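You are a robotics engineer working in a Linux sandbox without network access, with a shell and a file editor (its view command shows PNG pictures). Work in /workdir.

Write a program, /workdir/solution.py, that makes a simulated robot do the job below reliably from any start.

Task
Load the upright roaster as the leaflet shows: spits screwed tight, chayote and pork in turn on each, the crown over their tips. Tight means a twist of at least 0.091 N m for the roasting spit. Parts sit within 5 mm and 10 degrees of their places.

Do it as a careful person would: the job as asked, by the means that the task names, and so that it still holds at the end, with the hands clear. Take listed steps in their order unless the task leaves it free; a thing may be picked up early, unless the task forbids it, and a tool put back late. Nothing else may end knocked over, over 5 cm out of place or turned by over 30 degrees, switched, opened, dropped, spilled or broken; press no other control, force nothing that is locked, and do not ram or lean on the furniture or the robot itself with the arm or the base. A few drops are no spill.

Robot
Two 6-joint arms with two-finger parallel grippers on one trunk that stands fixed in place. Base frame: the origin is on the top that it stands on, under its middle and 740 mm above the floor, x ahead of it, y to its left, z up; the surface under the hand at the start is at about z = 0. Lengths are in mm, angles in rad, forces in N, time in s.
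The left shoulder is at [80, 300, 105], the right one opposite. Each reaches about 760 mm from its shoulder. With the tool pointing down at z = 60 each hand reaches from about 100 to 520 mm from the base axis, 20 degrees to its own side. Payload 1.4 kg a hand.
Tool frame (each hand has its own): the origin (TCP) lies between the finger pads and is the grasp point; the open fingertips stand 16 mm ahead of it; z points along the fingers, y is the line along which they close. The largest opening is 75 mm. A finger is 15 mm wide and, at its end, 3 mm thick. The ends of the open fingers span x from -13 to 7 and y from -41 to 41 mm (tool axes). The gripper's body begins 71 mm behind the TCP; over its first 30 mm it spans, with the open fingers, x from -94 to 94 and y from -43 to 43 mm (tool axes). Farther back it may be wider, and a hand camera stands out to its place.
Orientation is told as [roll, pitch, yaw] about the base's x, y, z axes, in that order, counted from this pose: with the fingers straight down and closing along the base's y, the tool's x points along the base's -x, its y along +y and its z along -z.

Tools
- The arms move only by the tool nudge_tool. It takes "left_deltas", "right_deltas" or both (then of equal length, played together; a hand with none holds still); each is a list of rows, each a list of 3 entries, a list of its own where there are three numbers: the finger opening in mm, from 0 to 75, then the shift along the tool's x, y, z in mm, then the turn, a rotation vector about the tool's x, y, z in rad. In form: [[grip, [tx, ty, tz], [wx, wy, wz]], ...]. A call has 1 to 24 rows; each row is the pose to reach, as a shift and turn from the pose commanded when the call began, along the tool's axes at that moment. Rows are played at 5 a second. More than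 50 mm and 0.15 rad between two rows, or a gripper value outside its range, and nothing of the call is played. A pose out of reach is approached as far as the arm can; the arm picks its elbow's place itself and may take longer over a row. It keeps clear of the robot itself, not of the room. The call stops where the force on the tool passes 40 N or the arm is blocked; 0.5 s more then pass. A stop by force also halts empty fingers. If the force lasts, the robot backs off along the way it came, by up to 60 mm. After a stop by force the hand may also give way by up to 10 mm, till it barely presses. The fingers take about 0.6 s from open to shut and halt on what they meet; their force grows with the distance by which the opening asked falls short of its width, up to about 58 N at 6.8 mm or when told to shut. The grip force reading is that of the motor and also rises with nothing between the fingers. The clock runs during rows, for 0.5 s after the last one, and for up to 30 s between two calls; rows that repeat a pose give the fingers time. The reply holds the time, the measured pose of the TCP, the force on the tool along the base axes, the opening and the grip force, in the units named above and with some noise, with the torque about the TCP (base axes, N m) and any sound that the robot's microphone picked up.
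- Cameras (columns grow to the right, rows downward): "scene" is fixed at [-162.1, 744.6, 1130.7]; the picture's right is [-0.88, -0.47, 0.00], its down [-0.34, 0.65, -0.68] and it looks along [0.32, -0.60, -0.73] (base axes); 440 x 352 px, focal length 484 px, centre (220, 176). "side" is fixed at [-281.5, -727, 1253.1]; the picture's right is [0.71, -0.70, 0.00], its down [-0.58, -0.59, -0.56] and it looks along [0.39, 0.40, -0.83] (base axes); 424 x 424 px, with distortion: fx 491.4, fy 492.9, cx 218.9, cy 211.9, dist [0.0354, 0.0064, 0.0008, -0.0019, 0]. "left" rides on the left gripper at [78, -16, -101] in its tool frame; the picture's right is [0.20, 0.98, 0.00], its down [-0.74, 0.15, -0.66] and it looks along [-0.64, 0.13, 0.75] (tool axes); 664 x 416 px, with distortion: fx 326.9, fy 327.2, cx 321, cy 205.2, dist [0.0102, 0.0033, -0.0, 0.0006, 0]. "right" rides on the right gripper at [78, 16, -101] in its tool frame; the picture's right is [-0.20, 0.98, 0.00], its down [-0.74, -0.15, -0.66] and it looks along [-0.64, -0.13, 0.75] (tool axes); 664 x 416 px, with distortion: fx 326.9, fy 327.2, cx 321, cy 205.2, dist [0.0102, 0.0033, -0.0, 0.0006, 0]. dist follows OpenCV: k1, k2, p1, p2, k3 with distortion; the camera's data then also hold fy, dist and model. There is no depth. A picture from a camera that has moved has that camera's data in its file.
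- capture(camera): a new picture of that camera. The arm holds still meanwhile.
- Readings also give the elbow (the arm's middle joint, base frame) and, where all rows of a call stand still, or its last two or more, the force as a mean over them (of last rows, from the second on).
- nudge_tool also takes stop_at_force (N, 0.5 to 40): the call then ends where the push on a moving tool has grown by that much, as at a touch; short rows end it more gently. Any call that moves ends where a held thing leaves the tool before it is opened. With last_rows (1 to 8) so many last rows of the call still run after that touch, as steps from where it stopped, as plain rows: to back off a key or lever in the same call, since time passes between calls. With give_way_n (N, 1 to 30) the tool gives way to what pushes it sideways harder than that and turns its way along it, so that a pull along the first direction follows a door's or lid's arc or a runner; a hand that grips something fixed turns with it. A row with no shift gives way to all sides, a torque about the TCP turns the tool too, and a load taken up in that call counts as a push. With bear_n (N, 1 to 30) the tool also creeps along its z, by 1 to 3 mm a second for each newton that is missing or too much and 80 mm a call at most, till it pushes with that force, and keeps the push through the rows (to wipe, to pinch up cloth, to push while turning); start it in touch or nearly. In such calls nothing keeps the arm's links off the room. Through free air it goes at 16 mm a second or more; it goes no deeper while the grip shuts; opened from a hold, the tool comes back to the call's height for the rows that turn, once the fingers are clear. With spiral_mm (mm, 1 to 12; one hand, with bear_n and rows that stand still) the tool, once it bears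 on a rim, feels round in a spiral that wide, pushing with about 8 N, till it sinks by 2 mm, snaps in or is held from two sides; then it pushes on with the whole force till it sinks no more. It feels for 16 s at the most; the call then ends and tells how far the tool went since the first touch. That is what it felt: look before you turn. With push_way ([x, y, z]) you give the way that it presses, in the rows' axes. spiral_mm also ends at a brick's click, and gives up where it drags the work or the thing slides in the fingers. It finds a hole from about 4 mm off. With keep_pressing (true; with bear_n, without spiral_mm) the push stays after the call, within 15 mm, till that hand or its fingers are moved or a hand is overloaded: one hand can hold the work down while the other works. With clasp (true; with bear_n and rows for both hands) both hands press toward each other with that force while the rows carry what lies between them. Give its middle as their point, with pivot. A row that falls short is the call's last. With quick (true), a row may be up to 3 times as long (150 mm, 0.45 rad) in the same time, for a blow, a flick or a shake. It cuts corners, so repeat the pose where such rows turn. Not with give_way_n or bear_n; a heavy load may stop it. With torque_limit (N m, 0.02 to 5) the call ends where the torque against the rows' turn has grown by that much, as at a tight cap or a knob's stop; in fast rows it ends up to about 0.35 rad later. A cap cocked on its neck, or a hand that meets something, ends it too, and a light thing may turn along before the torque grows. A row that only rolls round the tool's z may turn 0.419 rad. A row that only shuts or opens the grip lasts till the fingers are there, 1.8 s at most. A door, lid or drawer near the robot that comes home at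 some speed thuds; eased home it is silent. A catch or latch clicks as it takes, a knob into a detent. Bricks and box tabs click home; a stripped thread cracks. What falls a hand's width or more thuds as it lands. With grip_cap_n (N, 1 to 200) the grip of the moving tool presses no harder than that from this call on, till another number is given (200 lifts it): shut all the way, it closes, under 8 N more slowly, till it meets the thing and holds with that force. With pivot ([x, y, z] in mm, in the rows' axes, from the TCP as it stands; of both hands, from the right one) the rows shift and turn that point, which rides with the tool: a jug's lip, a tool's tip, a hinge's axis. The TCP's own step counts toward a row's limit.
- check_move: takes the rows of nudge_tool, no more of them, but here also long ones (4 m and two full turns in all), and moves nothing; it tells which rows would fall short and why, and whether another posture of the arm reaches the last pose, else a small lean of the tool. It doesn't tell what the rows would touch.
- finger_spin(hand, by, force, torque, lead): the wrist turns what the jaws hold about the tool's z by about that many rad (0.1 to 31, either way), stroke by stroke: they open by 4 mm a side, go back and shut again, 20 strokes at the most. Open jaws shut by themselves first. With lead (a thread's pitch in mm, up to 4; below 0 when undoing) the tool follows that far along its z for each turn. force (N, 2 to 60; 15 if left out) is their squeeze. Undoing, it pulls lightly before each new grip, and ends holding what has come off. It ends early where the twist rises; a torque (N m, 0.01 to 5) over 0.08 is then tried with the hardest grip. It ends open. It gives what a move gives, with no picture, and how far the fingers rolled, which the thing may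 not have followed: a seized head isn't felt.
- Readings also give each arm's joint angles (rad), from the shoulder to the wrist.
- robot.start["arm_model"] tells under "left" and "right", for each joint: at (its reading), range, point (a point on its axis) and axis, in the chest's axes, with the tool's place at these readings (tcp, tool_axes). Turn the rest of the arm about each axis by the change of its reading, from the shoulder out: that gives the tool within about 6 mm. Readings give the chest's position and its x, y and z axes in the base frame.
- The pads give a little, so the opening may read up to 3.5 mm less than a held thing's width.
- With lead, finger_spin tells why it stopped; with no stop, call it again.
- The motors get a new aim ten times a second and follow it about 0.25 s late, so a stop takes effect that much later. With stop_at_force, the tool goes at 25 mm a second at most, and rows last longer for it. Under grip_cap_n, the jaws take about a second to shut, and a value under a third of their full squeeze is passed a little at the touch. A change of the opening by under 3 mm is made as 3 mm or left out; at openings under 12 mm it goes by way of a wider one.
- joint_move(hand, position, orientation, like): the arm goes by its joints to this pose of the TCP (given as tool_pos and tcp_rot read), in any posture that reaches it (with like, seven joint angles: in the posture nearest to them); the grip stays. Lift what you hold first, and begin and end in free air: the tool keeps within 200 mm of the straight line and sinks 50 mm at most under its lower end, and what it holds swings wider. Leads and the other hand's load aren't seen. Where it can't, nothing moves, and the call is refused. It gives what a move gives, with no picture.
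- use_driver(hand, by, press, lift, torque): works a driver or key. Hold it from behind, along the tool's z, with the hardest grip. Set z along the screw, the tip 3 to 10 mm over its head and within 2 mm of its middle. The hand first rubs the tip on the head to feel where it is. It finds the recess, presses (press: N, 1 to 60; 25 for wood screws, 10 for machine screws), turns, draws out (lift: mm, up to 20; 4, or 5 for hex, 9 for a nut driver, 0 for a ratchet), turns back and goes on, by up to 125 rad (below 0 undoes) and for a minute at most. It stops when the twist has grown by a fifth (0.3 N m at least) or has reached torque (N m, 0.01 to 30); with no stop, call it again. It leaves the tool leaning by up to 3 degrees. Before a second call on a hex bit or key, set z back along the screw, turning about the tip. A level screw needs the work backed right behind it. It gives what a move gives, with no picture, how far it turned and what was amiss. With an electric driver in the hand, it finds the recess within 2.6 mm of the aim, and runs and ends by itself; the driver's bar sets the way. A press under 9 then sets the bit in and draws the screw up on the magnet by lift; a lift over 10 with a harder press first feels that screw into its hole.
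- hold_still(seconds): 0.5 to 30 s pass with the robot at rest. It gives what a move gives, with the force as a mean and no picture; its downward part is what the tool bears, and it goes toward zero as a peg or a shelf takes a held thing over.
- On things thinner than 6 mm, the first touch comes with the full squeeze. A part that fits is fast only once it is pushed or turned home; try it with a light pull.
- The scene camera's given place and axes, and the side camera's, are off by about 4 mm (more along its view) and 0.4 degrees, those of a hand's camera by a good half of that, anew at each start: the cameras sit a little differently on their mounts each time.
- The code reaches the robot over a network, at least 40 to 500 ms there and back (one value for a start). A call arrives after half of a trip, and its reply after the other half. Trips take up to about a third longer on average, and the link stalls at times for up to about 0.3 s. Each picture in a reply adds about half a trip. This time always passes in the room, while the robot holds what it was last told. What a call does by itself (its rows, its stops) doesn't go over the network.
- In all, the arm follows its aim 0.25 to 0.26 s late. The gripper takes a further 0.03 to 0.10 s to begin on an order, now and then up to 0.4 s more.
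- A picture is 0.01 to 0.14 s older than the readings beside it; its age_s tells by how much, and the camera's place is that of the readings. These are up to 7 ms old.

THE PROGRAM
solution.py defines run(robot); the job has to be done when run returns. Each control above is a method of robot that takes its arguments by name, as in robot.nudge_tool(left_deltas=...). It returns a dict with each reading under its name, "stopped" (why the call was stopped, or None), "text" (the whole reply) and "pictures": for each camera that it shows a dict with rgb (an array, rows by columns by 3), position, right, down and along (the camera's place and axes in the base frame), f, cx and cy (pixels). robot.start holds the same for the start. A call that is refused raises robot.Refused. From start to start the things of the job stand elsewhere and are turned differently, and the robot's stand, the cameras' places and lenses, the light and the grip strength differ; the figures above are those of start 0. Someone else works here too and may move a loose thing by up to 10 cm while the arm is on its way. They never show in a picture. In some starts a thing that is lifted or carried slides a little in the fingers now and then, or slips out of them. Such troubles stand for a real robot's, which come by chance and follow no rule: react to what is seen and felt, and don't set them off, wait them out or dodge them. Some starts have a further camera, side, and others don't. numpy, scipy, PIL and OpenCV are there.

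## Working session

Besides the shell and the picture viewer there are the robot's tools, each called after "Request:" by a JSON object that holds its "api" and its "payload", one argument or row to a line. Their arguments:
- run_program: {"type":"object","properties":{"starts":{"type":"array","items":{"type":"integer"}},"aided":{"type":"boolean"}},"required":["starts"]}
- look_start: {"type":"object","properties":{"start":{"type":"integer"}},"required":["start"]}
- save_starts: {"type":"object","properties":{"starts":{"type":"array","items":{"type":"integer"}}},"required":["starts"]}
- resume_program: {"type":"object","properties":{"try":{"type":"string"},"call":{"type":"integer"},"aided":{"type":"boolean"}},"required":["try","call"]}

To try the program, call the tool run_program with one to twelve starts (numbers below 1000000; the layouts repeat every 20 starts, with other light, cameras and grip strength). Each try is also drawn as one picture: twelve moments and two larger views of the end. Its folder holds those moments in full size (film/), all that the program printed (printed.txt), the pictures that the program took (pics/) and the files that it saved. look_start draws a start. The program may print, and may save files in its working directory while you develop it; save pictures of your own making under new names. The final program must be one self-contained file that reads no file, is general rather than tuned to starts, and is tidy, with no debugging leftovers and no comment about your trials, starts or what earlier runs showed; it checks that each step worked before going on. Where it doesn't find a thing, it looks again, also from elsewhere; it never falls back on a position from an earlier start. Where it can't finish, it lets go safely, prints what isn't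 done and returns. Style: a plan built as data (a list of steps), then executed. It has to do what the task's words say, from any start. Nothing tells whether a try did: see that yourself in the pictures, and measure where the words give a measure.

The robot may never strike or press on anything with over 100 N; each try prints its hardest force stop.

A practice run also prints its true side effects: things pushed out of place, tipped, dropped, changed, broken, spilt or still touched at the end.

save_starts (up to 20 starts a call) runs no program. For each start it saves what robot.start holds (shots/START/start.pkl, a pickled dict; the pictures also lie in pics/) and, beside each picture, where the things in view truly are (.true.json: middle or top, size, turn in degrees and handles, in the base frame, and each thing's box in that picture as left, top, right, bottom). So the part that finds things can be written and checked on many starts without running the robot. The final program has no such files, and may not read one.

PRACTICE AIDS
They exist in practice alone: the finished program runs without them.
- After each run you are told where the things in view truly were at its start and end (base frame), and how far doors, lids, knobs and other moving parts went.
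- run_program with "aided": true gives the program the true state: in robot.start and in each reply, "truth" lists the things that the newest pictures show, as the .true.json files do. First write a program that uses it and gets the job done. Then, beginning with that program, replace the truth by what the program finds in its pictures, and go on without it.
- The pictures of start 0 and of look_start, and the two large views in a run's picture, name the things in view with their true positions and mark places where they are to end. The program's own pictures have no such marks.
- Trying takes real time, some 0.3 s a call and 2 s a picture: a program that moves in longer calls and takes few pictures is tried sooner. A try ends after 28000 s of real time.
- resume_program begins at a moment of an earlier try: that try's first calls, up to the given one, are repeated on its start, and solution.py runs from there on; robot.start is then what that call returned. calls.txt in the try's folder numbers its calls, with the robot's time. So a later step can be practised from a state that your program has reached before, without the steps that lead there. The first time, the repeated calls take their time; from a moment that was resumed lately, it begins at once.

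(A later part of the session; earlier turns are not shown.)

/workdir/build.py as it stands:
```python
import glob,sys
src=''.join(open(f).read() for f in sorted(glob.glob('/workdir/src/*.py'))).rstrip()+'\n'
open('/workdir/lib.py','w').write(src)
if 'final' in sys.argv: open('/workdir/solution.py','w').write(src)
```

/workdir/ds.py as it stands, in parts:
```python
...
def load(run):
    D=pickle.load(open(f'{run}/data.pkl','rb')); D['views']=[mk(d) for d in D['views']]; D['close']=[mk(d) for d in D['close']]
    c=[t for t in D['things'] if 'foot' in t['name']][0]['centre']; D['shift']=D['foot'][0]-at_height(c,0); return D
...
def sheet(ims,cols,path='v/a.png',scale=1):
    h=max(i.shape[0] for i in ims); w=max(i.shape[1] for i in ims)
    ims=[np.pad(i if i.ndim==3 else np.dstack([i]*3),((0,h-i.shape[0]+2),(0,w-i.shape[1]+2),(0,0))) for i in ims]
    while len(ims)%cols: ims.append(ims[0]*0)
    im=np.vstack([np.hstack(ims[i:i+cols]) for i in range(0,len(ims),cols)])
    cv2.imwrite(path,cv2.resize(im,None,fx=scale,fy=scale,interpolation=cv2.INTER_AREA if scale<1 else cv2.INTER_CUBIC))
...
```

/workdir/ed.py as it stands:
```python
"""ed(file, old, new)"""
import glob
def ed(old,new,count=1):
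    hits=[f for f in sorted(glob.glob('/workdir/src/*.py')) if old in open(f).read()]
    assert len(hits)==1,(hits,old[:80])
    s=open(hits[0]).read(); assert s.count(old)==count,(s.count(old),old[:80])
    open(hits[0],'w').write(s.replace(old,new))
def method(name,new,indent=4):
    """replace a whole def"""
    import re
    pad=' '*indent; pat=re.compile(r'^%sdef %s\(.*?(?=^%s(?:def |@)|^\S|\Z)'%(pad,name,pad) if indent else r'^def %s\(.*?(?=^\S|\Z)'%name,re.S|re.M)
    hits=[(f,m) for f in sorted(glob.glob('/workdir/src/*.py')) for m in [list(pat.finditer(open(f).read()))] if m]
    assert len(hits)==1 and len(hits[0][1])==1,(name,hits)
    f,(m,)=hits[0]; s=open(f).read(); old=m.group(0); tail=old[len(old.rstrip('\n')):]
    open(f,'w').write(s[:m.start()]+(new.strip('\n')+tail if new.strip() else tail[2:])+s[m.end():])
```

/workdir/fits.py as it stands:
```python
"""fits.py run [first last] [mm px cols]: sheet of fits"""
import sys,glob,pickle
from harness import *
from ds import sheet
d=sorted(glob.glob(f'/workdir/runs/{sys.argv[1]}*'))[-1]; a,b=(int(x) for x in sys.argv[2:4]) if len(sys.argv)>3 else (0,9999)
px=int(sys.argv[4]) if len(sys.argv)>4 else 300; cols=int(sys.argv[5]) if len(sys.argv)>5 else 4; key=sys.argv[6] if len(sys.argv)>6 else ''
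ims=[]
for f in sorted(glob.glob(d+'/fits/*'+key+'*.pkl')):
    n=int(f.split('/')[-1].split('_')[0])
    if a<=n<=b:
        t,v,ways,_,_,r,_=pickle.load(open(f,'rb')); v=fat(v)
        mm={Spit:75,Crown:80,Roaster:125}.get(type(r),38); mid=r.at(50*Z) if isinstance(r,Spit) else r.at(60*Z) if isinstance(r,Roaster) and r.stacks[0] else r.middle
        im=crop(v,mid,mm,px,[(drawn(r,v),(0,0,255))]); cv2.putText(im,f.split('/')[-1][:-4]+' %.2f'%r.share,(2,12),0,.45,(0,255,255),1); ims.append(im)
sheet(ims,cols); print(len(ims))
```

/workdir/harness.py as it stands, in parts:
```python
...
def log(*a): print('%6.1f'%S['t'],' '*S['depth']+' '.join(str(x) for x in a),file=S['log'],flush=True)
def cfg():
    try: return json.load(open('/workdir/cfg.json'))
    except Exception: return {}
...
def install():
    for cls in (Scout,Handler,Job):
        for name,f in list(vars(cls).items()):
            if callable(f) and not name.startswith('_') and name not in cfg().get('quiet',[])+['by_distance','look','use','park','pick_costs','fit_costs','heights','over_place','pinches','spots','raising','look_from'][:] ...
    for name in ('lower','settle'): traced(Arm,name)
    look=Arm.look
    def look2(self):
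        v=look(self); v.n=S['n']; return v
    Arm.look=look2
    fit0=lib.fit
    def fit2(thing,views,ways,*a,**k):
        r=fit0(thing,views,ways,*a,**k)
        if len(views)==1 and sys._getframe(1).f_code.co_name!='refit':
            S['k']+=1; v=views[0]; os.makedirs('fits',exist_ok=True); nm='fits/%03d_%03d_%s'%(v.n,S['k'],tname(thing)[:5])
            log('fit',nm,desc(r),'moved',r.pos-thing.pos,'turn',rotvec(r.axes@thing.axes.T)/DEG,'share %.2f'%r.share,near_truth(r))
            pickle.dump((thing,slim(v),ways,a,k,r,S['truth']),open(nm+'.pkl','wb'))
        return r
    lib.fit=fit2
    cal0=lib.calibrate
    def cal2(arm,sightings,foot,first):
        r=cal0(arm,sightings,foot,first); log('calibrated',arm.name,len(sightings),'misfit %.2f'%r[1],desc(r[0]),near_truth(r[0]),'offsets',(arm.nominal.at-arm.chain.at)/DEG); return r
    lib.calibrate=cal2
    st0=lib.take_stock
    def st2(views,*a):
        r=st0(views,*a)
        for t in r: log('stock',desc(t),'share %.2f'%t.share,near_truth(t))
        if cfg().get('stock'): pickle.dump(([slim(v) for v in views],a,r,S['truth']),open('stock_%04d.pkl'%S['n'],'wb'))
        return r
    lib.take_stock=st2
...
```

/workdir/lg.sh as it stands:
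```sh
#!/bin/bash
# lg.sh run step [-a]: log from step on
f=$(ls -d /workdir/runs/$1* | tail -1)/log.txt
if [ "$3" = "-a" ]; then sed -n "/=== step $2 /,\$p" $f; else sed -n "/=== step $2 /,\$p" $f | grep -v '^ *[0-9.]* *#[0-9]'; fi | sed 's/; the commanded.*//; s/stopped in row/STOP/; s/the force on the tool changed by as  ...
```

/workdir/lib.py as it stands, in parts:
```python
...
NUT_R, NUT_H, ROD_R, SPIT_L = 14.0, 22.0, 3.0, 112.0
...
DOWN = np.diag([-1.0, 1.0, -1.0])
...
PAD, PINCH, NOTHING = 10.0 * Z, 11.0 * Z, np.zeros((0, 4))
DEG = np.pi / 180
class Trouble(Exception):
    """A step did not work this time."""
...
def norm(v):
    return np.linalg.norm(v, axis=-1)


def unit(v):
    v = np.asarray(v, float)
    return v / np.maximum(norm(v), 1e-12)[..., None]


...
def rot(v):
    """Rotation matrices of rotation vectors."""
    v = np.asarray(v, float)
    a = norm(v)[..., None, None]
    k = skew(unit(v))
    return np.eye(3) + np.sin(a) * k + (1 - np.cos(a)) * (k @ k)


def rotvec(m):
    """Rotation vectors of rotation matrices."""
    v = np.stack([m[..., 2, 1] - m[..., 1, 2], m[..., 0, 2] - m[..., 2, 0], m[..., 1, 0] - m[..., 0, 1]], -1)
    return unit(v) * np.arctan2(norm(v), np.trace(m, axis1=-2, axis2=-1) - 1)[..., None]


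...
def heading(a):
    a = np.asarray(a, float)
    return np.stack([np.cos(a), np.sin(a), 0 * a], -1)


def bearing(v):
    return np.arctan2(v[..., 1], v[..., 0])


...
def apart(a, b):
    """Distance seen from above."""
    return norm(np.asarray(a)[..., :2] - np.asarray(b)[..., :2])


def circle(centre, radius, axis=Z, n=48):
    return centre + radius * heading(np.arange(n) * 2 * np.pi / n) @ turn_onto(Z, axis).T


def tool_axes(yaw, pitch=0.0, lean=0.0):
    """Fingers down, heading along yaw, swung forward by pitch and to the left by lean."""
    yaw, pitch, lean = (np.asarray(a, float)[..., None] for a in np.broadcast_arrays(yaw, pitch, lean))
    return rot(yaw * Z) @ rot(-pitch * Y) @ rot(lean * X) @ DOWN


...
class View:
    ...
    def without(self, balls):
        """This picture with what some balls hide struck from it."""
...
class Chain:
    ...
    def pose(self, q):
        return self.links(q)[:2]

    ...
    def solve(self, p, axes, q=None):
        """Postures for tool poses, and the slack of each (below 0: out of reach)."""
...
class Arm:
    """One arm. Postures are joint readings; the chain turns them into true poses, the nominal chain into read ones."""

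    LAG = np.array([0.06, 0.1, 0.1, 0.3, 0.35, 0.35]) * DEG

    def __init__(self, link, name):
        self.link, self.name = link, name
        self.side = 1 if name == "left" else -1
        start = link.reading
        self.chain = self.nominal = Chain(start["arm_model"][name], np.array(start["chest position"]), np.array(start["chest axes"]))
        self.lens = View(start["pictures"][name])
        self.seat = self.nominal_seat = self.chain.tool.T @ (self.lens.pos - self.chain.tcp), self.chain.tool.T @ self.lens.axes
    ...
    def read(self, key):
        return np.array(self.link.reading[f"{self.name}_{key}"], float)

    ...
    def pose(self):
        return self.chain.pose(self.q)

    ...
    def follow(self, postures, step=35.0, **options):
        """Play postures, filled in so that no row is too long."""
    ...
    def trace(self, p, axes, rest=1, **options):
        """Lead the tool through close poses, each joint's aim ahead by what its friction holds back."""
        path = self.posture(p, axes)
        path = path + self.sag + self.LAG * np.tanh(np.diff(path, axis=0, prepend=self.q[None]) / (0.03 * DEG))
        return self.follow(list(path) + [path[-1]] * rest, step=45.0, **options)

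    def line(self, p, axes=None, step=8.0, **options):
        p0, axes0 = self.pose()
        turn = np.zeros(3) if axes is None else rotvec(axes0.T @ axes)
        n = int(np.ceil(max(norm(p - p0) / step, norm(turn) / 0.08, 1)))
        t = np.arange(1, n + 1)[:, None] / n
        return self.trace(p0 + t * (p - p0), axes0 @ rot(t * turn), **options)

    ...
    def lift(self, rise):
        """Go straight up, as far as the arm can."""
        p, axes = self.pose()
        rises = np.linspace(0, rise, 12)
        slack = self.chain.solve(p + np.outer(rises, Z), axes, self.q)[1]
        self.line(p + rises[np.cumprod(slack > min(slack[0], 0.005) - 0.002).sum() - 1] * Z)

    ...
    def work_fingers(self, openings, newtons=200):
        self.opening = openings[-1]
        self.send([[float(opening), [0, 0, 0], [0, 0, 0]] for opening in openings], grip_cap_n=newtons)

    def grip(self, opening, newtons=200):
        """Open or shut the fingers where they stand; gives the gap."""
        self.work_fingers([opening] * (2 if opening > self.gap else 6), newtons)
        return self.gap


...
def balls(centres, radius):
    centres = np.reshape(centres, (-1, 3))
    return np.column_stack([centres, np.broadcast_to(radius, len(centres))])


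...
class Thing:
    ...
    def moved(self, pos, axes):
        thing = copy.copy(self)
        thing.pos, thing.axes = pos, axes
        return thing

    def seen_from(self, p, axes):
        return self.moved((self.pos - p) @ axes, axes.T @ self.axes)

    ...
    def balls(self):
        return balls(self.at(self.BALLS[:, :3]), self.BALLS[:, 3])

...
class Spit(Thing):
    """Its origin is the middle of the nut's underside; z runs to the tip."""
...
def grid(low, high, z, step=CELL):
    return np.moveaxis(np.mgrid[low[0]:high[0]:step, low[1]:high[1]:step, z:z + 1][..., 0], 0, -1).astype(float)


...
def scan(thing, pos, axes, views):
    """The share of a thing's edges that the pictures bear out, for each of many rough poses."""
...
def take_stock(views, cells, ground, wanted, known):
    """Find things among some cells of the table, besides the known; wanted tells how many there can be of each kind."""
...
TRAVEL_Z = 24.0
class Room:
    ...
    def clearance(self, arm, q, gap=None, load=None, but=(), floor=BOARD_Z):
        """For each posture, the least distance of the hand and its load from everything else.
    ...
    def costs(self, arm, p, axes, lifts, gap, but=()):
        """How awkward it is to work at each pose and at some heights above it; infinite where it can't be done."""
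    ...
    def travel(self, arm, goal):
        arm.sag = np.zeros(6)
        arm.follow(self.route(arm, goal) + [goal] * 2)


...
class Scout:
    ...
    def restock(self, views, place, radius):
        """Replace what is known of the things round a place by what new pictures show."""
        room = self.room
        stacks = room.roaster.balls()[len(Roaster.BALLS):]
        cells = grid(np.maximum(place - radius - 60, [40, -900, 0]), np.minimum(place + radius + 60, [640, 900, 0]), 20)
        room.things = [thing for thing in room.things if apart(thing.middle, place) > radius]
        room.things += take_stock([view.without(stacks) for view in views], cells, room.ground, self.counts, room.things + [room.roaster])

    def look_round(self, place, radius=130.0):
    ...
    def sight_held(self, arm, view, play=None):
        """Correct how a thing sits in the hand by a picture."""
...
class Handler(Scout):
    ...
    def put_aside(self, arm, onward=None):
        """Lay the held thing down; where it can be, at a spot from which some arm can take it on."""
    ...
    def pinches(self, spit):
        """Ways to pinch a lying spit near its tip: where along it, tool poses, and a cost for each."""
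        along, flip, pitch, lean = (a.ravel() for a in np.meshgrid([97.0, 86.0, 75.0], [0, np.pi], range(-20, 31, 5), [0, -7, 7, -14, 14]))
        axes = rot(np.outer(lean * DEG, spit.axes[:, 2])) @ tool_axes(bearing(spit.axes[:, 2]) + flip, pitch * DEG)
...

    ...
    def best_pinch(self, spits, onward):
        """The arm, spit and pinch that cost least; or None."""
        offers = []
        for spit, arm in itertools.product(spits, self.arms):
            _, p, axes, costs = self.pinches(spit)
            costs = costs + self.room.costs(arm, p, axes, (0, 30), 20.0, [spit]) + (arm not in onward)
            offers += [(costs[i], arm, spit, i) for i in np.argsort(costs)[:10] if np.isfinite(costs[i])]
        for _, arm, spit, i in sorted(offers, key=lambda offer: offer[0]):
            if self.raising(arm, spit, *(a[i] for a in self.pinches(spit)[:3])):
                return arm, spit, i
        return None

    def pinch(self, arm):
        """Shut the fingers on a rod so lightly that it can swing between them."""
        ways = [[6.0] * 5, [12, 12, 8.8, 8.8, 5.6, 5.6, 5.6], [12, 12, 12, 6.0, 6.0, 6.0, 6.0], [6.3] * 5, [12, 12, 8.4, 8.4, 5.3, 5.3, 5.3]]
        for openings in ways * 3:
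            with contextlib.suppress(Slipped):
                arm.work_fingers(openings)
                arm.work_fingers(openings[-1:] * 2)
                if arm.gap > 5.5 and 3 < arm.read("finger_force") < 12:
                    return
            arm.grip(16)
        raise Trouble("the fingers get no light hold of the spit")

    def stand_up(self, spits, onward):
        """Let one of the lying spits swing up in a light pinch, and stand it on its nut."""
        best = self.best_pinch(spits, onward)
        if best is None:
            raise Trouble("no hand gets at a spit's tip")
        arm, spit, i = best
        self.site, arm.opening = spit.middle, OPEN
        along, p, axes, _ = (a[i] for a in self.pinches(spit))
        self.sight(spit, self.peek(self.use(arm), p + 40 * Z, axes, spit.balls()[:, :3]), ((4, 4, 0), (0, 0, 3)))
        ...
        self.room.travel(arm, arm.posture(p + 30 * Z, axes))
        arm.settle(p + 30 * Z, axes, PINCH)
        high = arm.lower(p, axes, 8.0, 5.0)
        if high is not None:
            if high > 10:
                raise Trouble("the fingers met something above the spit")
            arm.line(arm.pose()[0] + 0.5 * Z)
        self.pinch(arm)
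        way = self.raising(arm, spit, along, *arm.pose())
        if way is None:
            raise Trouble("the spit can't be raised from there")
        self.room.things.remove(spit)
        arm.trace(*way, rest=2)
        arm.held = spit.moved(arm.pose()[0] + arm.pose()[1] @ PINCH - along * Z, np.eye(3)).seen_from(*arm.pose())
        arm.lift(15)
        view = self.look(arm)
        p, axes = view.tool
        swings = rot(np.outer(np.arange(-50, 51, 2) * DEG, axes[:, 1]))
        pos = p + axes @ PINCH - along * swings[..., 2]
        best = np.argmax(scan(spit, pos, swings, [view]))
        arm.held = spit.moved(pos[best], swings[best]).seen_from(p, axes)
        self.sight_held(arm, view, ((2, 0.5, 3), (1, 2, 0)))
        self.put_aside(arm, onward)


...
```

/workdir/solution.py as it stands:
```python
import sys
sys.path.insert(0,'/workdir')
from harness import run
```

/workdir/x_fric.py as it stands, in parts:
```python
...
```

```bash
cd /workdir; python3 -c "import matplotlib" 2>&1 | tail -1; cat > t32.py <<'E'
from harness import *
from ds import sheet
from scipy.optimize import least_squares
np.set_printoptions(precision=2)
ims=[]
for s in (22,23,24):
    D=pickle.load(open(f'runs/031_start{s}/fric.pkl','rb'))
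    for b in range(4):
        d=D[b*46:(b+1)*46]; A=np.array([x[2] for x in d])/DEG; Q=np.array([x[3] for x in d])/DEG
        out=[]
        for j in range(6):
            def res(x):
                return np.clip(Q[:-1,j],A[1:,j]+x[0]-x[1],A[1:,j]+x[0]+x[1])-Q[1:,j]
            r=least_squares(res,[np.mean(Q[:,j]-A[:,j]),.05]); out.append([*r.x,np.std(r.fun)])
            if s in(22,23) and b in (0,2):
                im=np.full((260,260,3),255,np.uint8); P=np.int32(130+np.c_[A[:,j]-A[0,j],-(Q[:,j]-A[0,j])]*[40,40]*(1.5 if j<3 else 1))
                cv2.line(im,(0,260),(260,0),(200,200,200)); cv2.polylines(im,[P],False,(255,0,0)); [cv2.circle(im,tuple(p),2,(0,0,255),-1) for p in P.tolist()]; ims.append(im)
        out=np.array(out); print(s,d[0][0],'sag',out[:,0],'f',out[:,1],'rms',out[:,2],'go',Q[0]-A[0])
sheet(ims,6)
E
python3 t32.py
```

```text
ModuleNotFoundError: No module named 'matplotlib'
22 left sag [-0.    0.08 -0.04  0.04  0.01 -0.05] f [0.01 0.19 0.09 0.55 0.44 0.5 ] rms [0.08 0.11 0.14 0.1  0.11 0.1 ] go [ 0.23  0.2  -0.04  0.44 -0.26  0.61]
22 left sag [-0.04 -0.02 -0.08  0.05  0.09 -0.03] f [0.06 0.17 0.21 0.39 0.53 0.52] rms [0.1  0.12 0.12 0.09 0.11 0.09] go [-0.13  0.26 -0.33 -0.21  0.52 -0.51]
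22 right sag [ 0.02 -0.01  0.05  0.    0.09  0.09] f [0.04 0.18 0.16 0.5  0.45 0.6 ] rms [0.09 0.12 0.2  0.15 0.09 0.09] go [ 0.23  0.38 -0.08  0.3  -0.24  0.73]
22 right sag [ 0.    0.13 -0.11  0.15  0.01  0.04] f [0.07 0.08 0.09 0.34 0.52 0.53] rms [0.14 0.11 0.12 0.11 0.08 0.1 ] go [-0.25  0.2  -0.61  0.19  0.41  0.23]
23 left sag [-0.01  0.09  0.05  0.01  0.07  0.01] f [0.07 0.2  0.04 0.45 0.5  0.58] rms [0.1  0.1  0.18 0.12 0.11 0.11] go [-0.11  0.16  0.23  0.33 -0.3   0.44]
23 left sag [ 0.03 -0.04  0.06 -0.05  0.05  0.  ] f [0.07 0.15 0.04 0.44 0.51 0.52] rms [0.14 0.13 0.11 0.11 0.12 0.11] go [-0.08 -0.1   0.14 -0.03  0.4  -0.46]
23 right sag [-0.04  0.06 -0.01  0.14  0.   -0.04] f [0.03 0.19 0.14 0.55 0.6  0.47] rms [0.11 0.11 0.16 0.12 0.13 0.1 ] go [ 0.03  0.23 -0.06  0.55 -0.4   0.52]
23 right sag [-0.02  0.03 -0.12  0.26 -0.01 -0.  ] f [0.05 0.13 0.1  0.42 0.42 0.49] rms [0.12 0.12 0.13 0.1  0.08 0.12] go [ 0.19  0.21 -0.65  0.34  0.63  0.16]
24 left sag [-0.07  0.07 -0.03  0.03 -0.09 -0.13] f [0.05 0.27 0.16 0.48 0.5  0.52] rms [0.06 0.09 0.19 0.09 0.12 0.07] go [-0.24 -0.12  0.54  0.19 -0.74  0.26]
24 left sag [-0.15 -0.   -0.07  0.13 -0.04 -0.1 ] f [0.09 0.16 0.17 0.44 0.53 0.41] rms [0.13 0.14 0.15 0.1  0.11 0.09] go [ 0.08 -0.02 -0.07  0.1   0.46 -0.64]
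24 right sag [ 0.    0.   -0.09  0.21  0.01 -0.07] f [0.04 0.21 0.33 0.77 0.56 0.4 ] rms [0.1  0.13 0.22 0.17 0.12 0.1 ] go [ 0.12  0.21  0.46  0.28 -0.46  0.5 ]
24 right sag [-0.03  0.22 -0.3   0.2  -0.01 -0.01] f [0.05 0.12 0.1  0.46 0.51 0.45] rms [0.11 0.11 0.1  0.08 0.09 0.12] go [ 0.32  0.2  -0.09 -0.27  0.4   0.11]
```

View /workdir/v/a.png

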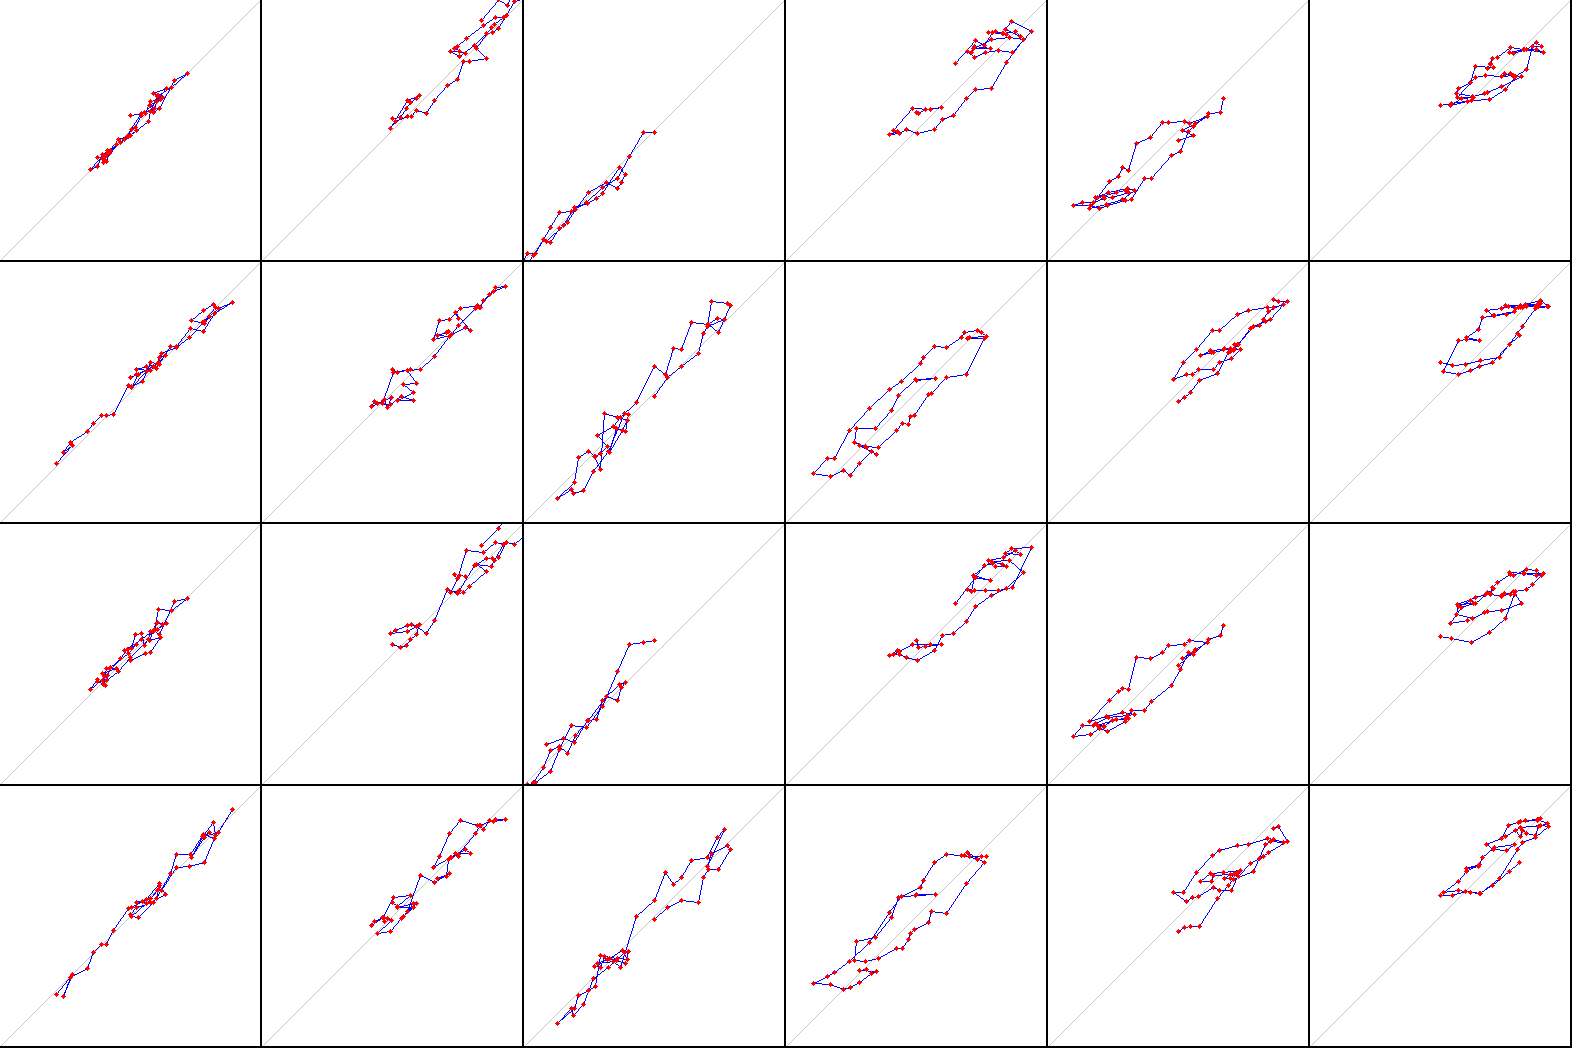

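```bash
cd /workdir
python3 - <<'E'
s=open('harness.py').read()
s=s.replace("    look=Arm.look\n","""    play0=Arm.play
    def play2(self,postures,**k):
        q0=self.q; r=play0(self,postures,**k)
        if cfg().get('lag'):
            with np.printoptions(precision=2): log('  lag',(self.q-postures[-1])/DEG,'moved',(self.q-q0)/DEG,'sag',self.sag/DEG)
        return r
    Arm.play=play2
    look=Arm.look
""")
open('harness.py','w').write(s)
from ed import *
method('raising','''
    def raising(self, arm, spit, p, axes):
        """The tool poses that swing a pinched spit up about its nut's edge till it hangs; None where the arm can't.

        Where the hand can't get over the nut, the nut is dragged part of the way.
        """
        edge, t = spit.pos - NUT_R * Z, np.linspace(0, 1, 17)[1:, None]
        lever = p + axes @ PINCH - edge
        out, first = heading(bearing(lever)), np.arcsin(unit(lever)[2])
        angles = first + t * (68 * DEG - first)
        arc = edge + norm(lever) * (np.cos(angles) * out + np.sin(angles) * Z) + 30 * t ** 8 * Z
        for drag, tilt in itertools.product((0.0, 0.3, 0.6), (20, 10, 0, -10, -20)):
            last = rot(tilt * DEG * np.cross(Z, out)) @ tool_axes(bearing(axes[:, 1]) - np.pi / 2)
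            turns = axes @ rot(t * rotvec(axes.T @ last))
            way = arc + drag * norm(lever) * t ** 2 * out - turns @ PINCH
            if np.isfinite(self.room.costs(arm, way, turns, (0,), 8.0, [spit]).max()):
                return way, turns
        return None
''')
ed("self.pinches(spit)[:3])","self.pinches(spit)[1:3])")
ed("self.raising(arm, spit, along, *arm.pose())","self.raising(arm, spit, *arm.pose())")
ed('''        arm.held = spit.moved(arm.pose()[0] + arm.pose()[1] @ PINCH - along * Z, np.eye(3)).seen_from(*arm.pose())
        arm.lift(15)
''','')
E
python3 build.py; echo '{"resume":["029_start22",92],"last":2,"tries":1,"lag":1}' > cfg.json
```

```text
(no output)
```

Request:
{"api": "resume_program", "payload": {
  "try": "runs/029_start22",
  "call": 92
}}

```text
start 22: the program ran to its end; ended at 200 s after 29 calls; force stops 0; side effects: none; picture: runs/032_start22/film.png
truly, at the start (base frame, mm): roaster foot middle [387.0, 46.0, 11.0], turned -176.0 degrees; chayote round middle [238.0, 475.0, 19.0], turned -25.0 degrees; pork round middle [199.0, -327.0, 19.0], turned 166.0 degrees; chayote round middle [253.0, 351.0, 19.0], turned 149.0 degrees; pork round middle [324.0, -160.0, 19.0], turned -90.0 degrees; chayote round middle [165.0, 412.0, 9.0], turned 106.0 degrees; pork round middle [158.0, -207.0, 9.0], turned -154.0 degrees; chayote round middle [258.0, 273.0, 19.0], turned 103.0 degrees; pork round middle [393.0, -180.0, 19.0], turned -105.0 degrees; chayote round middle [180.0, 194.0, 9.0], turned 2.0 degrees; pork round middle [291.0, -361.0, 19.0], turned -172.0 degrees; chayote round middle [188.0, 258.0, 15.0], turned 63.0 degrees; pork round middle [355.0, -312.0, 19.0], turned 37.0 degrees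; roaster crown middle [509.0, -249.0, 25.0], turned -135.0 degrees; roasting spit middle [340.0, 481.0, 15.0], turned 128.0 degrees; roasting spit middle [371.0, 336.0, 20.0], turned 81.0 degrees
truly, at the end (base frame, mm): roaster foot middle [387.0, 46.0, 11.0], turned -176.0 degrees; chayote round middle [238.0, 475.0, 19.0], turned -25.0 degrees; pork round middle [199.0, -327.0, 19.0], turned 166.0 degrees; chayote round middle [253.0, 351.0, 19.0], turned 149.0 degrees; pork round middle [324.0, -160.0, 19.0], turned -90.0 degrees; chayote round middle [165.0, 412.0, 9.0], turned 106.0 degrees; pork round middle [158.0, -207.0, 9.0], turned -154.0 degrees; chayote round middle [258.0, 273.0, 19.0], turned 103.0 degrees; pork round middle [393.0, -180.0, 19.0], turned -105.0 degrees; chayote round middle [180.0, 194.0, 9.0], turned 2.0 degrees; pork round middle [291.0, -361.0, 19.0], turned -172.0 degrees; chayote round middle [188.0, 258.0, 15.0], turned 63.0 degrees; pork round middle [355.0, -312.0, 19.0], turned 37.0 degrees; roaster crown middle [509.0, -249.0, 25.0], turned -135.0 degrees; roasting spit middle [340.0, 481.0, 15.0], turned 128.0 degrees; roasting spit middle [371.0, 336.0, 20.0], turned 81.0 degrees
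set spit 1 on its stud: the spit doesn't sit in the hand as it should
FAILED at 1 set spit 1 on its stud
end t=200 cpu=6
```

```bash
cd /workdir; W=160 ./lg.sh 032 1 -a | sed -n '/> peek/,$p' | head -70; python3 fits.py 032 0 150 400 3
```

```text
 153.3 > peek left [456.8 236.2 67.2] arr arr
 156.9 #94 nudge l 14 p [429. 221.3 67.8] F [-3.4 -0.1 -0.6] Tz 0.04 gap 75.1 0.0 
 156.9 lag [ 0.05 -0.4 0.08 0. -0.58 0.35] moved [ 68.21 51.29 -42.7 9.54 -0.41 -5.72] sag [0. 0. 0. 0. 0. 0.]
 156.9 < peek view95 cpu0.1
 156.9 > sight spit@[368.1 271.8 26.2] tilt96 yaw-22 view95 [[4,4,0],[0,0,3]]
 156.9 fit fits/095_001_spit spit@[365.6 273.5 26.2] tilt96 yaw-22 moved [-2.6 1.7 0. ] turn [ 0. -0. -0.4] share 0.61 
 158.6 #96 nudge l 4 p [451.2 238.9 54.7] F [ 4. -1.2 0.4] Tz 0.02 gap 19.4 0.0 
 158.6 lag [-0.02 0.14 -0.09 0.57 0.49 0.5 ] moved [ -3.06 -2.6 6.01 -10.28 -0.47 -3.11] sag [0. 0. 0. 0. 0. 0.]
 158.6 > settle [454. 237.4 57.2] arr [ 0. 0. 11.]
 159.8 #97 nudge l 3 p [451.9 237.2 54.4] F [ 3. -0.3 0.1] Tz 0.00 gap 19.4 0.1 
 159.8 lag [ 0.01 0.19 -0.09 0.55 0.37 0.51] moved [ 0.06 -0.05 0.1 -0.32 -0.48 -0.34] sag [0. 0. 0. 0. 0. 0.]
 161.0 #98 nudge l 3 p [453.1 238.1 54.2] F [-0.6 -0.7 -1.6] Tz 0.01 gap 19.4 0.0 
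 161.0 lag [-0. 0.31 -0.03 0.54 0.2 0.37] moved [-0.13 0.07 -0.08 -0.16 0.01 -0.24] sag [-0.03 -0.05 -0.01 -0.15 -0.01 -0.1 ]
 161.0 > lower [454. 237.4 27.2] arr 8.00 5.00
 162.7 #99 nudge l 5 {'stop_at_force': 8} p [453.2 236.7 35.5] F [-0.1 -0.4 0.8] Tz 0.00 gap 19.4 0.1 
 162.7 lag [ 0.1 -0.08 -0.62 1. 0.18 -0.12] moved [ 0.22 0.46 3.52 -4.17 0.09 0.11] sag [-0.03 -0.05 -0.01 -0.15 -0.01 -0.1 ]
 165.8 #100 nudge l 14 {'stop_at_force': 4} p [453.9 237.4 26.1] F [-2.8 0.5 1. ] Tz 0.01 gap 19.4 0.0 STOP 13 (left hand): touch
 166.6 #101 joint l p [453.9 237.7 26.4] F [ 0.9 -0.5 0.7] Tz -0.03 gap 19.4 0.1 
 166.6 lag [-0.05 -0.37 -1.07 1.52 0.18 0.12] moved [-0.18 0.28 1.61 -2.12 -0.04 0.05] sag [-0.03 -0.05 -0.01 -0.15 -0.01 -0.1 ]
 166.6 < lower 1.46 cpu0.0
 167.6 #102 nudge l 2 p [454.2 237.7 26.9] F [-1. 0. -1.6] Tz 0.00 gap 19.4 0.0 
 167.6 lag [ 0.01 0.07 0.17 -0.28 -0.01 0.09] moved [-0.01 -0.07 -0.02 -0.03 -0.02 -0.01] sag [-0.03 -0.05 -0.01 -0.15 -0.01 -0.1 ]
 167.6 > pinch left
 169.4 #103 nudge l 5 {'grip_cap_n': 200} p [454.3 237.6 26.9] F [-1.5 0.6 0.7] Tz 0.01 gap 6.5 7.5 
 170.4 #104 nudge l 2 {'grip_cap_n': 200} p [454.3 237.5 27. ] F [-0.7 1.3 -0.2] Tz 0.02 gap 6.5 7.4 
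 174.6 #105 nudge l 18 p [401.4 260.6 140. ] F [-0.2 0.8 -2.7] Tz 0.02 gap 6.8 8.0 
 174.6 lag [-0.02 0.03 0.62 -1.05 -0.51 0.35] moved [ -1.67 -9.55 -10.35 24.63 0.86 -1.76] sag [-0.03 -0.05 -0.01 -0.15 -0.01 -0.1 ]
 174.6 > sight_held left view106 [[2,0.50,3],[1,2,0]]
 174.6 fit fits/106_002_spit spit@[327.8 292.8 71.3] tilt52 yaw-24 moved [-5.1 5. 2.5] turn [ 1.7 1.9 -1. ] share 0.00 
 174.6 < sight_held TROUBLE the spit doesn't sit in the hand as it should
 174.6 < stand_up TROUBLE the spit doesn't sit in the hand as it should
 174.6 < fetch TROUBLE the spit doesn't sit in the hand as it should
 174.6 < set_spit TROUBLE the spit doesn't sit in the hand as it should
 174.6 > recover
 176.1 #107 nudge l 3 p [403.9 260. 148.8] F [-3.4 0.5 -1.8] Tz -0.01 gap 6.8 8.8 
 176.1 lag [ 0.05 -0.27 0.38 -1. -0.04 0.35] moved [-0.01 0.23 -2.51 1.47 -0.05 0.17] sag [-0.03 -0.05 -0.01 -0.15 -0.01 -0.1 ]
 176.1 > put_aside left
 176.1 > lay_down left spit@[370. 274.7 10. ] tilt0 yaw0
 179.6 #108 nudge l 14 p [361.5 284. 131.6] F [1.7 1.6 0.2] Tz 0.01 gap 6.8 8.5 
 179.6 lag [ 0.04 -0.06 0.05 0.49 1.29 0.87] moved [-23.28 -30.93 47.12 -29.11 -47.09 -55.67] sag [0. 0. 0. 0. 0. 0.]
 179.6 > sight_held left view109
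 179.6 fit fits/109_003_spit spit@[368.8 270.2 33.9] tilt3 yaw-39 moved [ 4.5 -8.3 1.7] turn [-4.1 -2.2 0.1] share 0.38 
 179.6 < sight_held spit@[368.8 270.2 33.9] tilt3 yaw-39 cpu0.1
 179.6 > settle [365.6 283.1 138.2] arr [67.4 -0. 78.7] 2.00
 181.1 #110 nudge l 3 p [363.2 283.3 132.8] F [-2.5 -1.1 -1.9] Tz -0.02 gap 6.8 7.2 
 181.1 lag [-0.15 -0.23 0.31 -0.31 -0.39 -0.53] moved [ 2. 0.44 -1.88 1.18 3.56 0.27] sag [0. 0. 0. 0. 0. 0.]
 181.1 > lower [365.6 283.1 113.2] arr 6.00 10.00
 182.6 #111 nudge l 4 {'stop_at_force': 8} p [361.7 280.7 115. ] F [0. 0.6 4.7] Tz -0.01 gap 6.8 8.2 
 182.6 lag [ 0.11 -0.17 -0.16 0.91 -0.44 -0.25] moved [ 0.28 0.41 3.72 -3.77 -0.28 0.3 ] sag [0. 0. 0. 0. 0. 0.]
 184.6 #112 nudge l 16 {'stop_at_force': 4} p [364.3 276.6 114.2] F [-1.6 -0.5 -0.7] Tz -0.02 gap 6.8 8.4 STOP 7 (left hand): touch
 185.4 #113 joint l p [364.3 276.6 114.2] F [-0.9 -0.4 -0.7] Tz -0.01 gap 6.8 7.8 
 185.4 lag [-0.01 -0.75 -2.26 2.78 -2.64 0.39] moved [-0.17 -0.04 1.07 -1.86 -2.1 0.3 ] sag [0. 0. 0. 0. 0. 0.]
 185.4 < lower 5.96 cpu0.0
 185.4 > let_go left
 186.6 #114 nudge l 2 {'grip_cap_n': 200} p [364.3 276.6 114.2] F [1. 0.3 0.2] Tz 0.00 gap 23.8 0.1 
 188.8 #115 nudge l 8 p [365.4 276.9 163.5] F [ 0. -0.3 -1.7] Tz 0.02 gap 23.8 0.1 
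 188.8 lag [ 0.04 -0.1 0.3 -0.64 -0.05 0.14] moved [ -0.05 -0.42 -10.8 11.15 -0.09 -0.11] sag [0. 0. 0. 0. 0. 0.]
 188.8 < let_go spit@[371.6 264.2 16.4] tilt2 yaw-40 cpu0.0
 188.8 > look_round [371.6 264.2 0. ]
 192.1 #116 nudge l 10 p [329.4 348.9 146.1] F [-1.8 1.2 -1.6] Tz -0.04 gap 23.8 0.0 
 192.1 lag [-0.15 0.32 -0.37 -0.35 -0.56 -0.37] moved [15.04 2.83 -3.24 10.11 52.48 2.64] sag [0. 0. 0. 0. 0. 0.]
 196.9 #118 nudge l 20 p [392.2 158.2 217.5] F [0.9 0. 1.1] Tz -0.01 gap 23.8 0.0 
 196.9 lag [-0.18 0.15 -0.45 0.77 0.54 -0.65] moved [ 10.18 10. -24.81 0.07 -18.17 119. ] sag [0. 0. 0. 0. 0. 0.]
 199.5 #120 nudge l 9 p [410.1 238.5 223.1] F [ 0.9 -0.1 1.4] Tz -0.04 gap 23.8 0.1 
 199.5 lag [-0.07 0.18 0.08 0.68 -0.38 -0.71] moved [-13.9 -16.21 21.16 -15.84 1.62 32.8 ] sag [0. 0. 0. 0. 0. 0.]
 199.5 > restock [view117,view119,view121] [371.6 264.2 0. ] 130.00
 199.5 stock chayo@[260.3 274.3 18.5] tilt0 yaw-0 share 0.65 vs truth [ 2.3 1.3 -0.5] tilt0 yaw103
 199.5 stock spit@[322.1 315.7 23.4] tilt95 yaw22 share 0.45 vs truth [ 2.9 0.6 -1. ] tilt97 yaw81
 199.5 stock spit@[184.8 224.8 30.1] tilt99 yaw-8 share 0.29 
 199.5 < restock None cpu3.4
3
```

View /workdir/v/a.png

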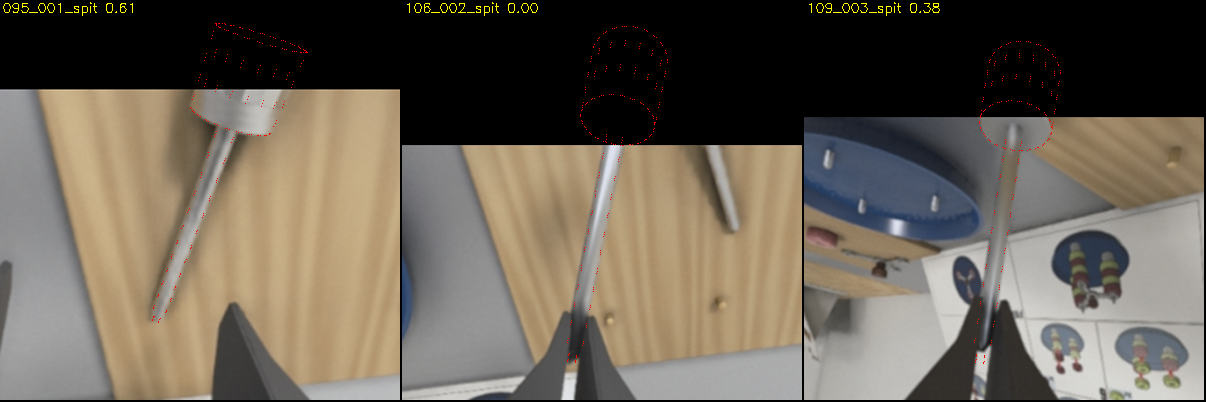

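View /workdir/runs/032_start22/film.png

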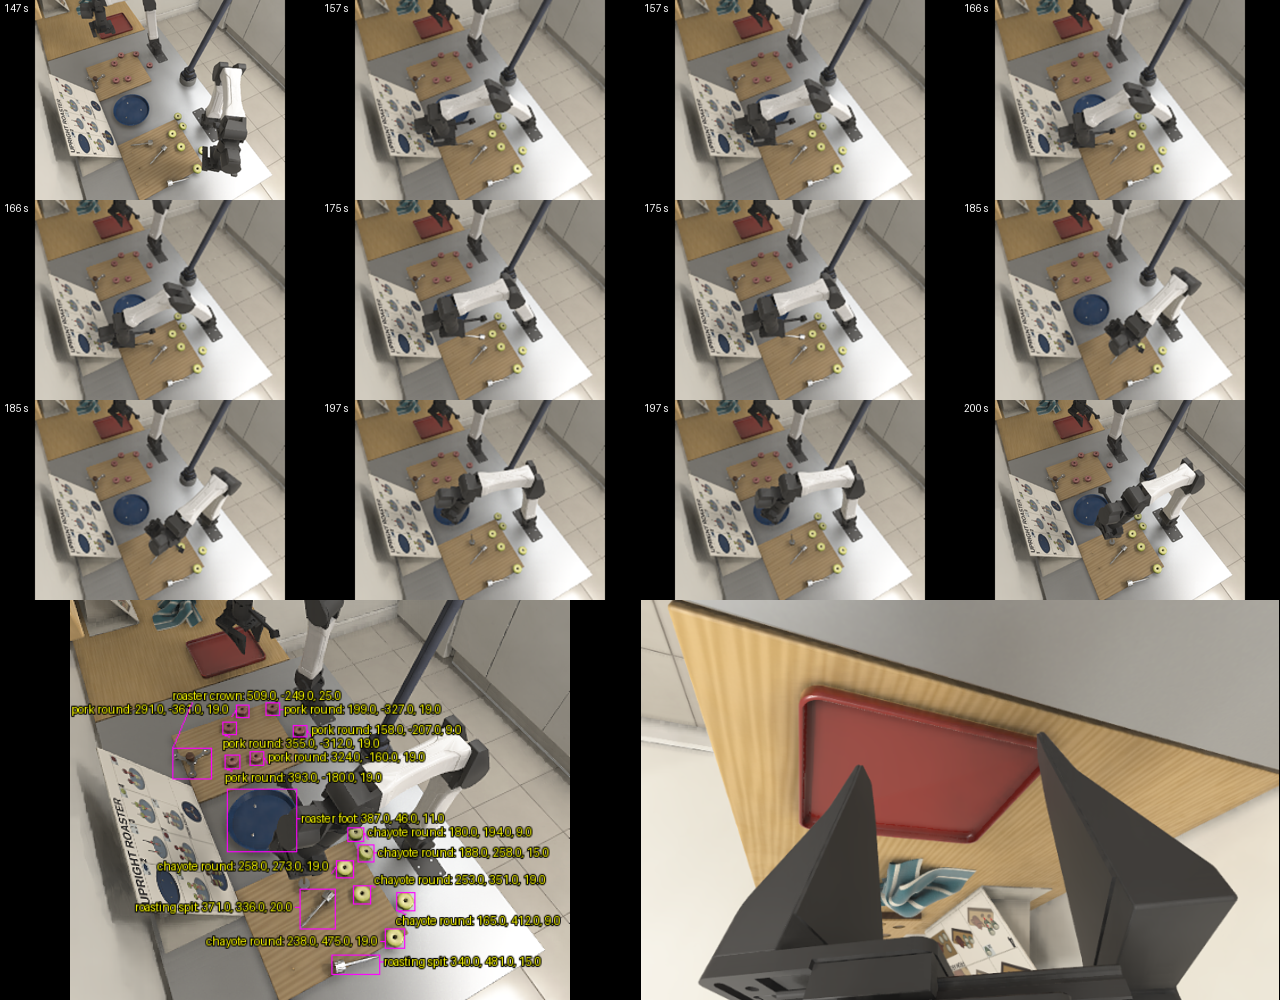

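```bash
cd /workdir
python3 - <<'E'
from ed import *
method('pinch','''
    def pinch(self, arm):
        """Shut the fingers on a rod so lightly that it can swing between them; they stop a little differently each time."""
        opening = 2 * ROD_R + 0.2
        for attempt in range(30):
            with contextlib.suppress(Slipped):
                arm.work_fingers([opening] * 5 if opening >= 6 else [12, 12, opening + 3.2, opening + 3.2] + [opening] * 3)
                arm.work_fingers([opening] * 2)
            force = float(arm.read("finger_force"))
            if arm.gap < 5:
                break
            if 2.4 < force < 5.2 + attempt / 8:
                return
            opening += 0.08 if force > 4 else -0.08
            arm.grip(16)
        raise Trouble("the fingers get no light hold of the spit")
''')
ed('''        arm.trace(*way, rest=2)
        view = self.look(arm)
        p, axes = view.tool
        swings = rot(np.outer(np.arange(-50, 51, 2) * DEG, axes[:, 1]))
        pos = p + axes @ PINCH - along * swings[..., 2]
        best = np.argmax(scan(spit, pos, swings, [view]))
        arm.held = spit.moved(pos[best], swings[best]).seen_from(p, axes)
        self.sight_held(arm, view, ((2, 0.5, 3), (1, 2, 0)))
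        self.put_aside(arm, onward)
''','''        arm.trace(*way)
        self.straighten(arm, along, np.sign((spit.pos - p) @ axes[:, 0]))
        self.put_aside(arm, onward)
''')
ed('''    def stand_up(self, spits, onward):''','''    def straighten(self, arm, along, side):
        """Friction leaves a swung spit slanting to one side. Tip the hand that way and back, and measure how it then hangs."""

        def hanging(angles):
            axes = rot(np.outer(angles * DEG, Y)) @ DOWN
            return PINCH - along * axes[..., 2], axes

        now = side * np.arcsin(-arm.pose()[1][2, 0]) / DEG
        arm.held = Spit(*(a[0] for a in hanging(np.zeros(1))))
        fan = np.concatenate([Spit(*pose).seen_from(arm.held.pos, arm.held.axes).balls() for pose in zip(*hanging(side * (np.arange(10, 61, 25) + now)))])
        arm.held.BALLS = np.concatenate([fan, Spit.BALLS])
        places = grid([180, -400], [400, 400], along + 75, 40).reshape(-1, 1, 3)
        yaws = bearing(places - arm.chain.base) + np.arange(-90, 91, 30) * DEG
        axes = tool_axes(yaws, side * np.array([-35, 0])[:, None, None] * DEG)
        q, slack = arm.chain.solve(places - axes @ PINCH, axes)
        q = q[:, slack.min(0) > 0.05]
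        for i in np.argsort(norm(q[0] - arm.q)):
            if self.room.clearance(arm, q[:, i], floor=TRAVEL_Z).min() > 18:
                self.room.travel(arm, q[0, i])
                arm.follow([q[1, i]] * 3)
                break
        view = self.look(arm)
        p, axes = view.tool
        pos, swings = hanging(np.arange(-40, 41, 2))
        best = np.argmax(scan(Spit(0 * Z), p + pos @ axes.T, axes @ swings, [view]))
        arm.held = Spit(pos[best], swings[best])
        self.sight_held(arm, view, ((2, 0.5, 3), (1, 2, 0)))

    def stand_up(self, spits, onward):''')
ed('''        room.things += take_stock([view.without(stacks) for view in views], cells, room.ground, self.counts, room.things + [room.roaster])
''','''        found = take_stock([view.without(stacks) for view in views], cells, room.ground, self.counts, room.things + [room.roaster])
        room.things += [thing for thing in found if apart(thing.middle, place) < radius + 15]
''')
ed("LAG = np.array([0.06, 0.1, 0.1, 0.3, 0.35, 0.35]) * DEG","LAG = np.array([0.05, 0.16, 0.13, 0.46, 0.48, 0.48]) * DEG")
E
python3 build.py; python3 - <<'E'
from lib import *
np.set_printoptions(precision=2,suppress=True)
a=rot(np.outer(np.array([20.])*DEG,Y))@DOWN; print(PINCH-97*a[...,2])
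t=tool_axes(0,-35*DEG); print(t, np.arcsin(-t[2,0])/DEG)
E
```

```text
[[ 33.18   0.   102.15]]
[[-0.82  0.   -0.57]
 [ 0.    1.    0.  ]
 [ 0.57  0.   -0.82]] -35.0
```

```bash
cd /workdir; echo '{"resume":["029_start22",92],"last":2,"tries":1,"lag":1,"stock":1}' > cfg.json
```

```text
(no output)
```

Request:
{"api": "resume_program", "payload": {
  "try": "runs/029_start22",
  "call": 92
}}

```text
start 22: the program ran to its end; ended at 271 s after 69 calls; force stops 0; side effects: none; picture: runs/033_start22/film.png
truly, at the start (base frame, mm): roaster foot middle [387.0, 46.0, 11.0], turned -176.0 degrees; chayote round middle [238.0, 475.0, 19.0], turned -25.0 degrees; pork round middle [199.0, -327.0, 19.0], turned 166.0 degrees; chayote round middle [253.0, 351.0, 19.0], turned 149.0 degrees; pork round middle [324.0, -160.0, 19.0], turned -90.0 degrees; chayote round middle [165.0, 412.0, 9.0], turned 106.0 degrees; pork round middle [158.0, -207.0, 9.0], turned -154.0 degrees; chayote round middle [258.0, 273.0, 19.0], turned 103.0 degrees; pork round middle [393.0, -180.0, 19.0], turned -105.0 degrees; chayote round middle [180.0, 194.0, 9.0], turned 2.0 degrees; pork round middle [291.0, -361.0, 19.0], turned -172.0 degrees; chayote round middle [188.0, 258.0, 15.0], turned 63.0 degrees; pork round middle [355.0, -312.0, 19.0], turned 37.0 degrees; roaster crown middle [509.0, -249.0, 25.0], turned -135.0 degrees; roasting spit middle [340.0, 481.0, 15.0], turned 128.0 degrees; roasting spit middle [371.0, 336.0, 20.0], turned 81.0 degrees
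truly, at the end (base frame, mm): roaster foot middle [388.0, 43.0, 11.0], turned -175.0 degrees; chayote round middle [238.0, 475.0, 19.0], turned -25.0 degrees; pork round middle [199.0, -327.0, 19.0], turned 166.0 degrees; chayote round middle [253.0, 351.0, 19.0], turned 149.0 degrees; pork round middle [324.0, -160.0, 19.0], turned -90.0 degrees; chayote round middle [165.0, 412.0, 9.0], turned 106.0 degrees; pork round middle [158.0, -207.0, 9.0], turned -154.0 degrees; chayote round middle [258.0, 273.0, 19.0], turned 103.0 degrees; pork round middle [393.0, -180.0, 19.0], turned -105.0 degrees; chayote round middle [180.0, 194.0, 9.0], turned 2.0 degrees; pork round middle [291.0, -361.0, 19.0], turned -172.0 degrees; chayote round middle [188.0, 258.0, 15.0], turned 63.0 degrees; pork round middle [355.0, -312.0, 19.0], turned 37.0 degrees; roaster crown middle [509.0, -249.0, 25.0], turned -135.0 degrees; roasting spit middle [340.0, 481.0, 15.0], turned 128.0 degrees; roasting spit middle [371.0, 336.0, 20.0], turned 81.0 degrees
screw spit 1 tight: the spit is no longer between the fingers
FAILED at 2 screw spit 1 tight
end t=271 cpu=9
```

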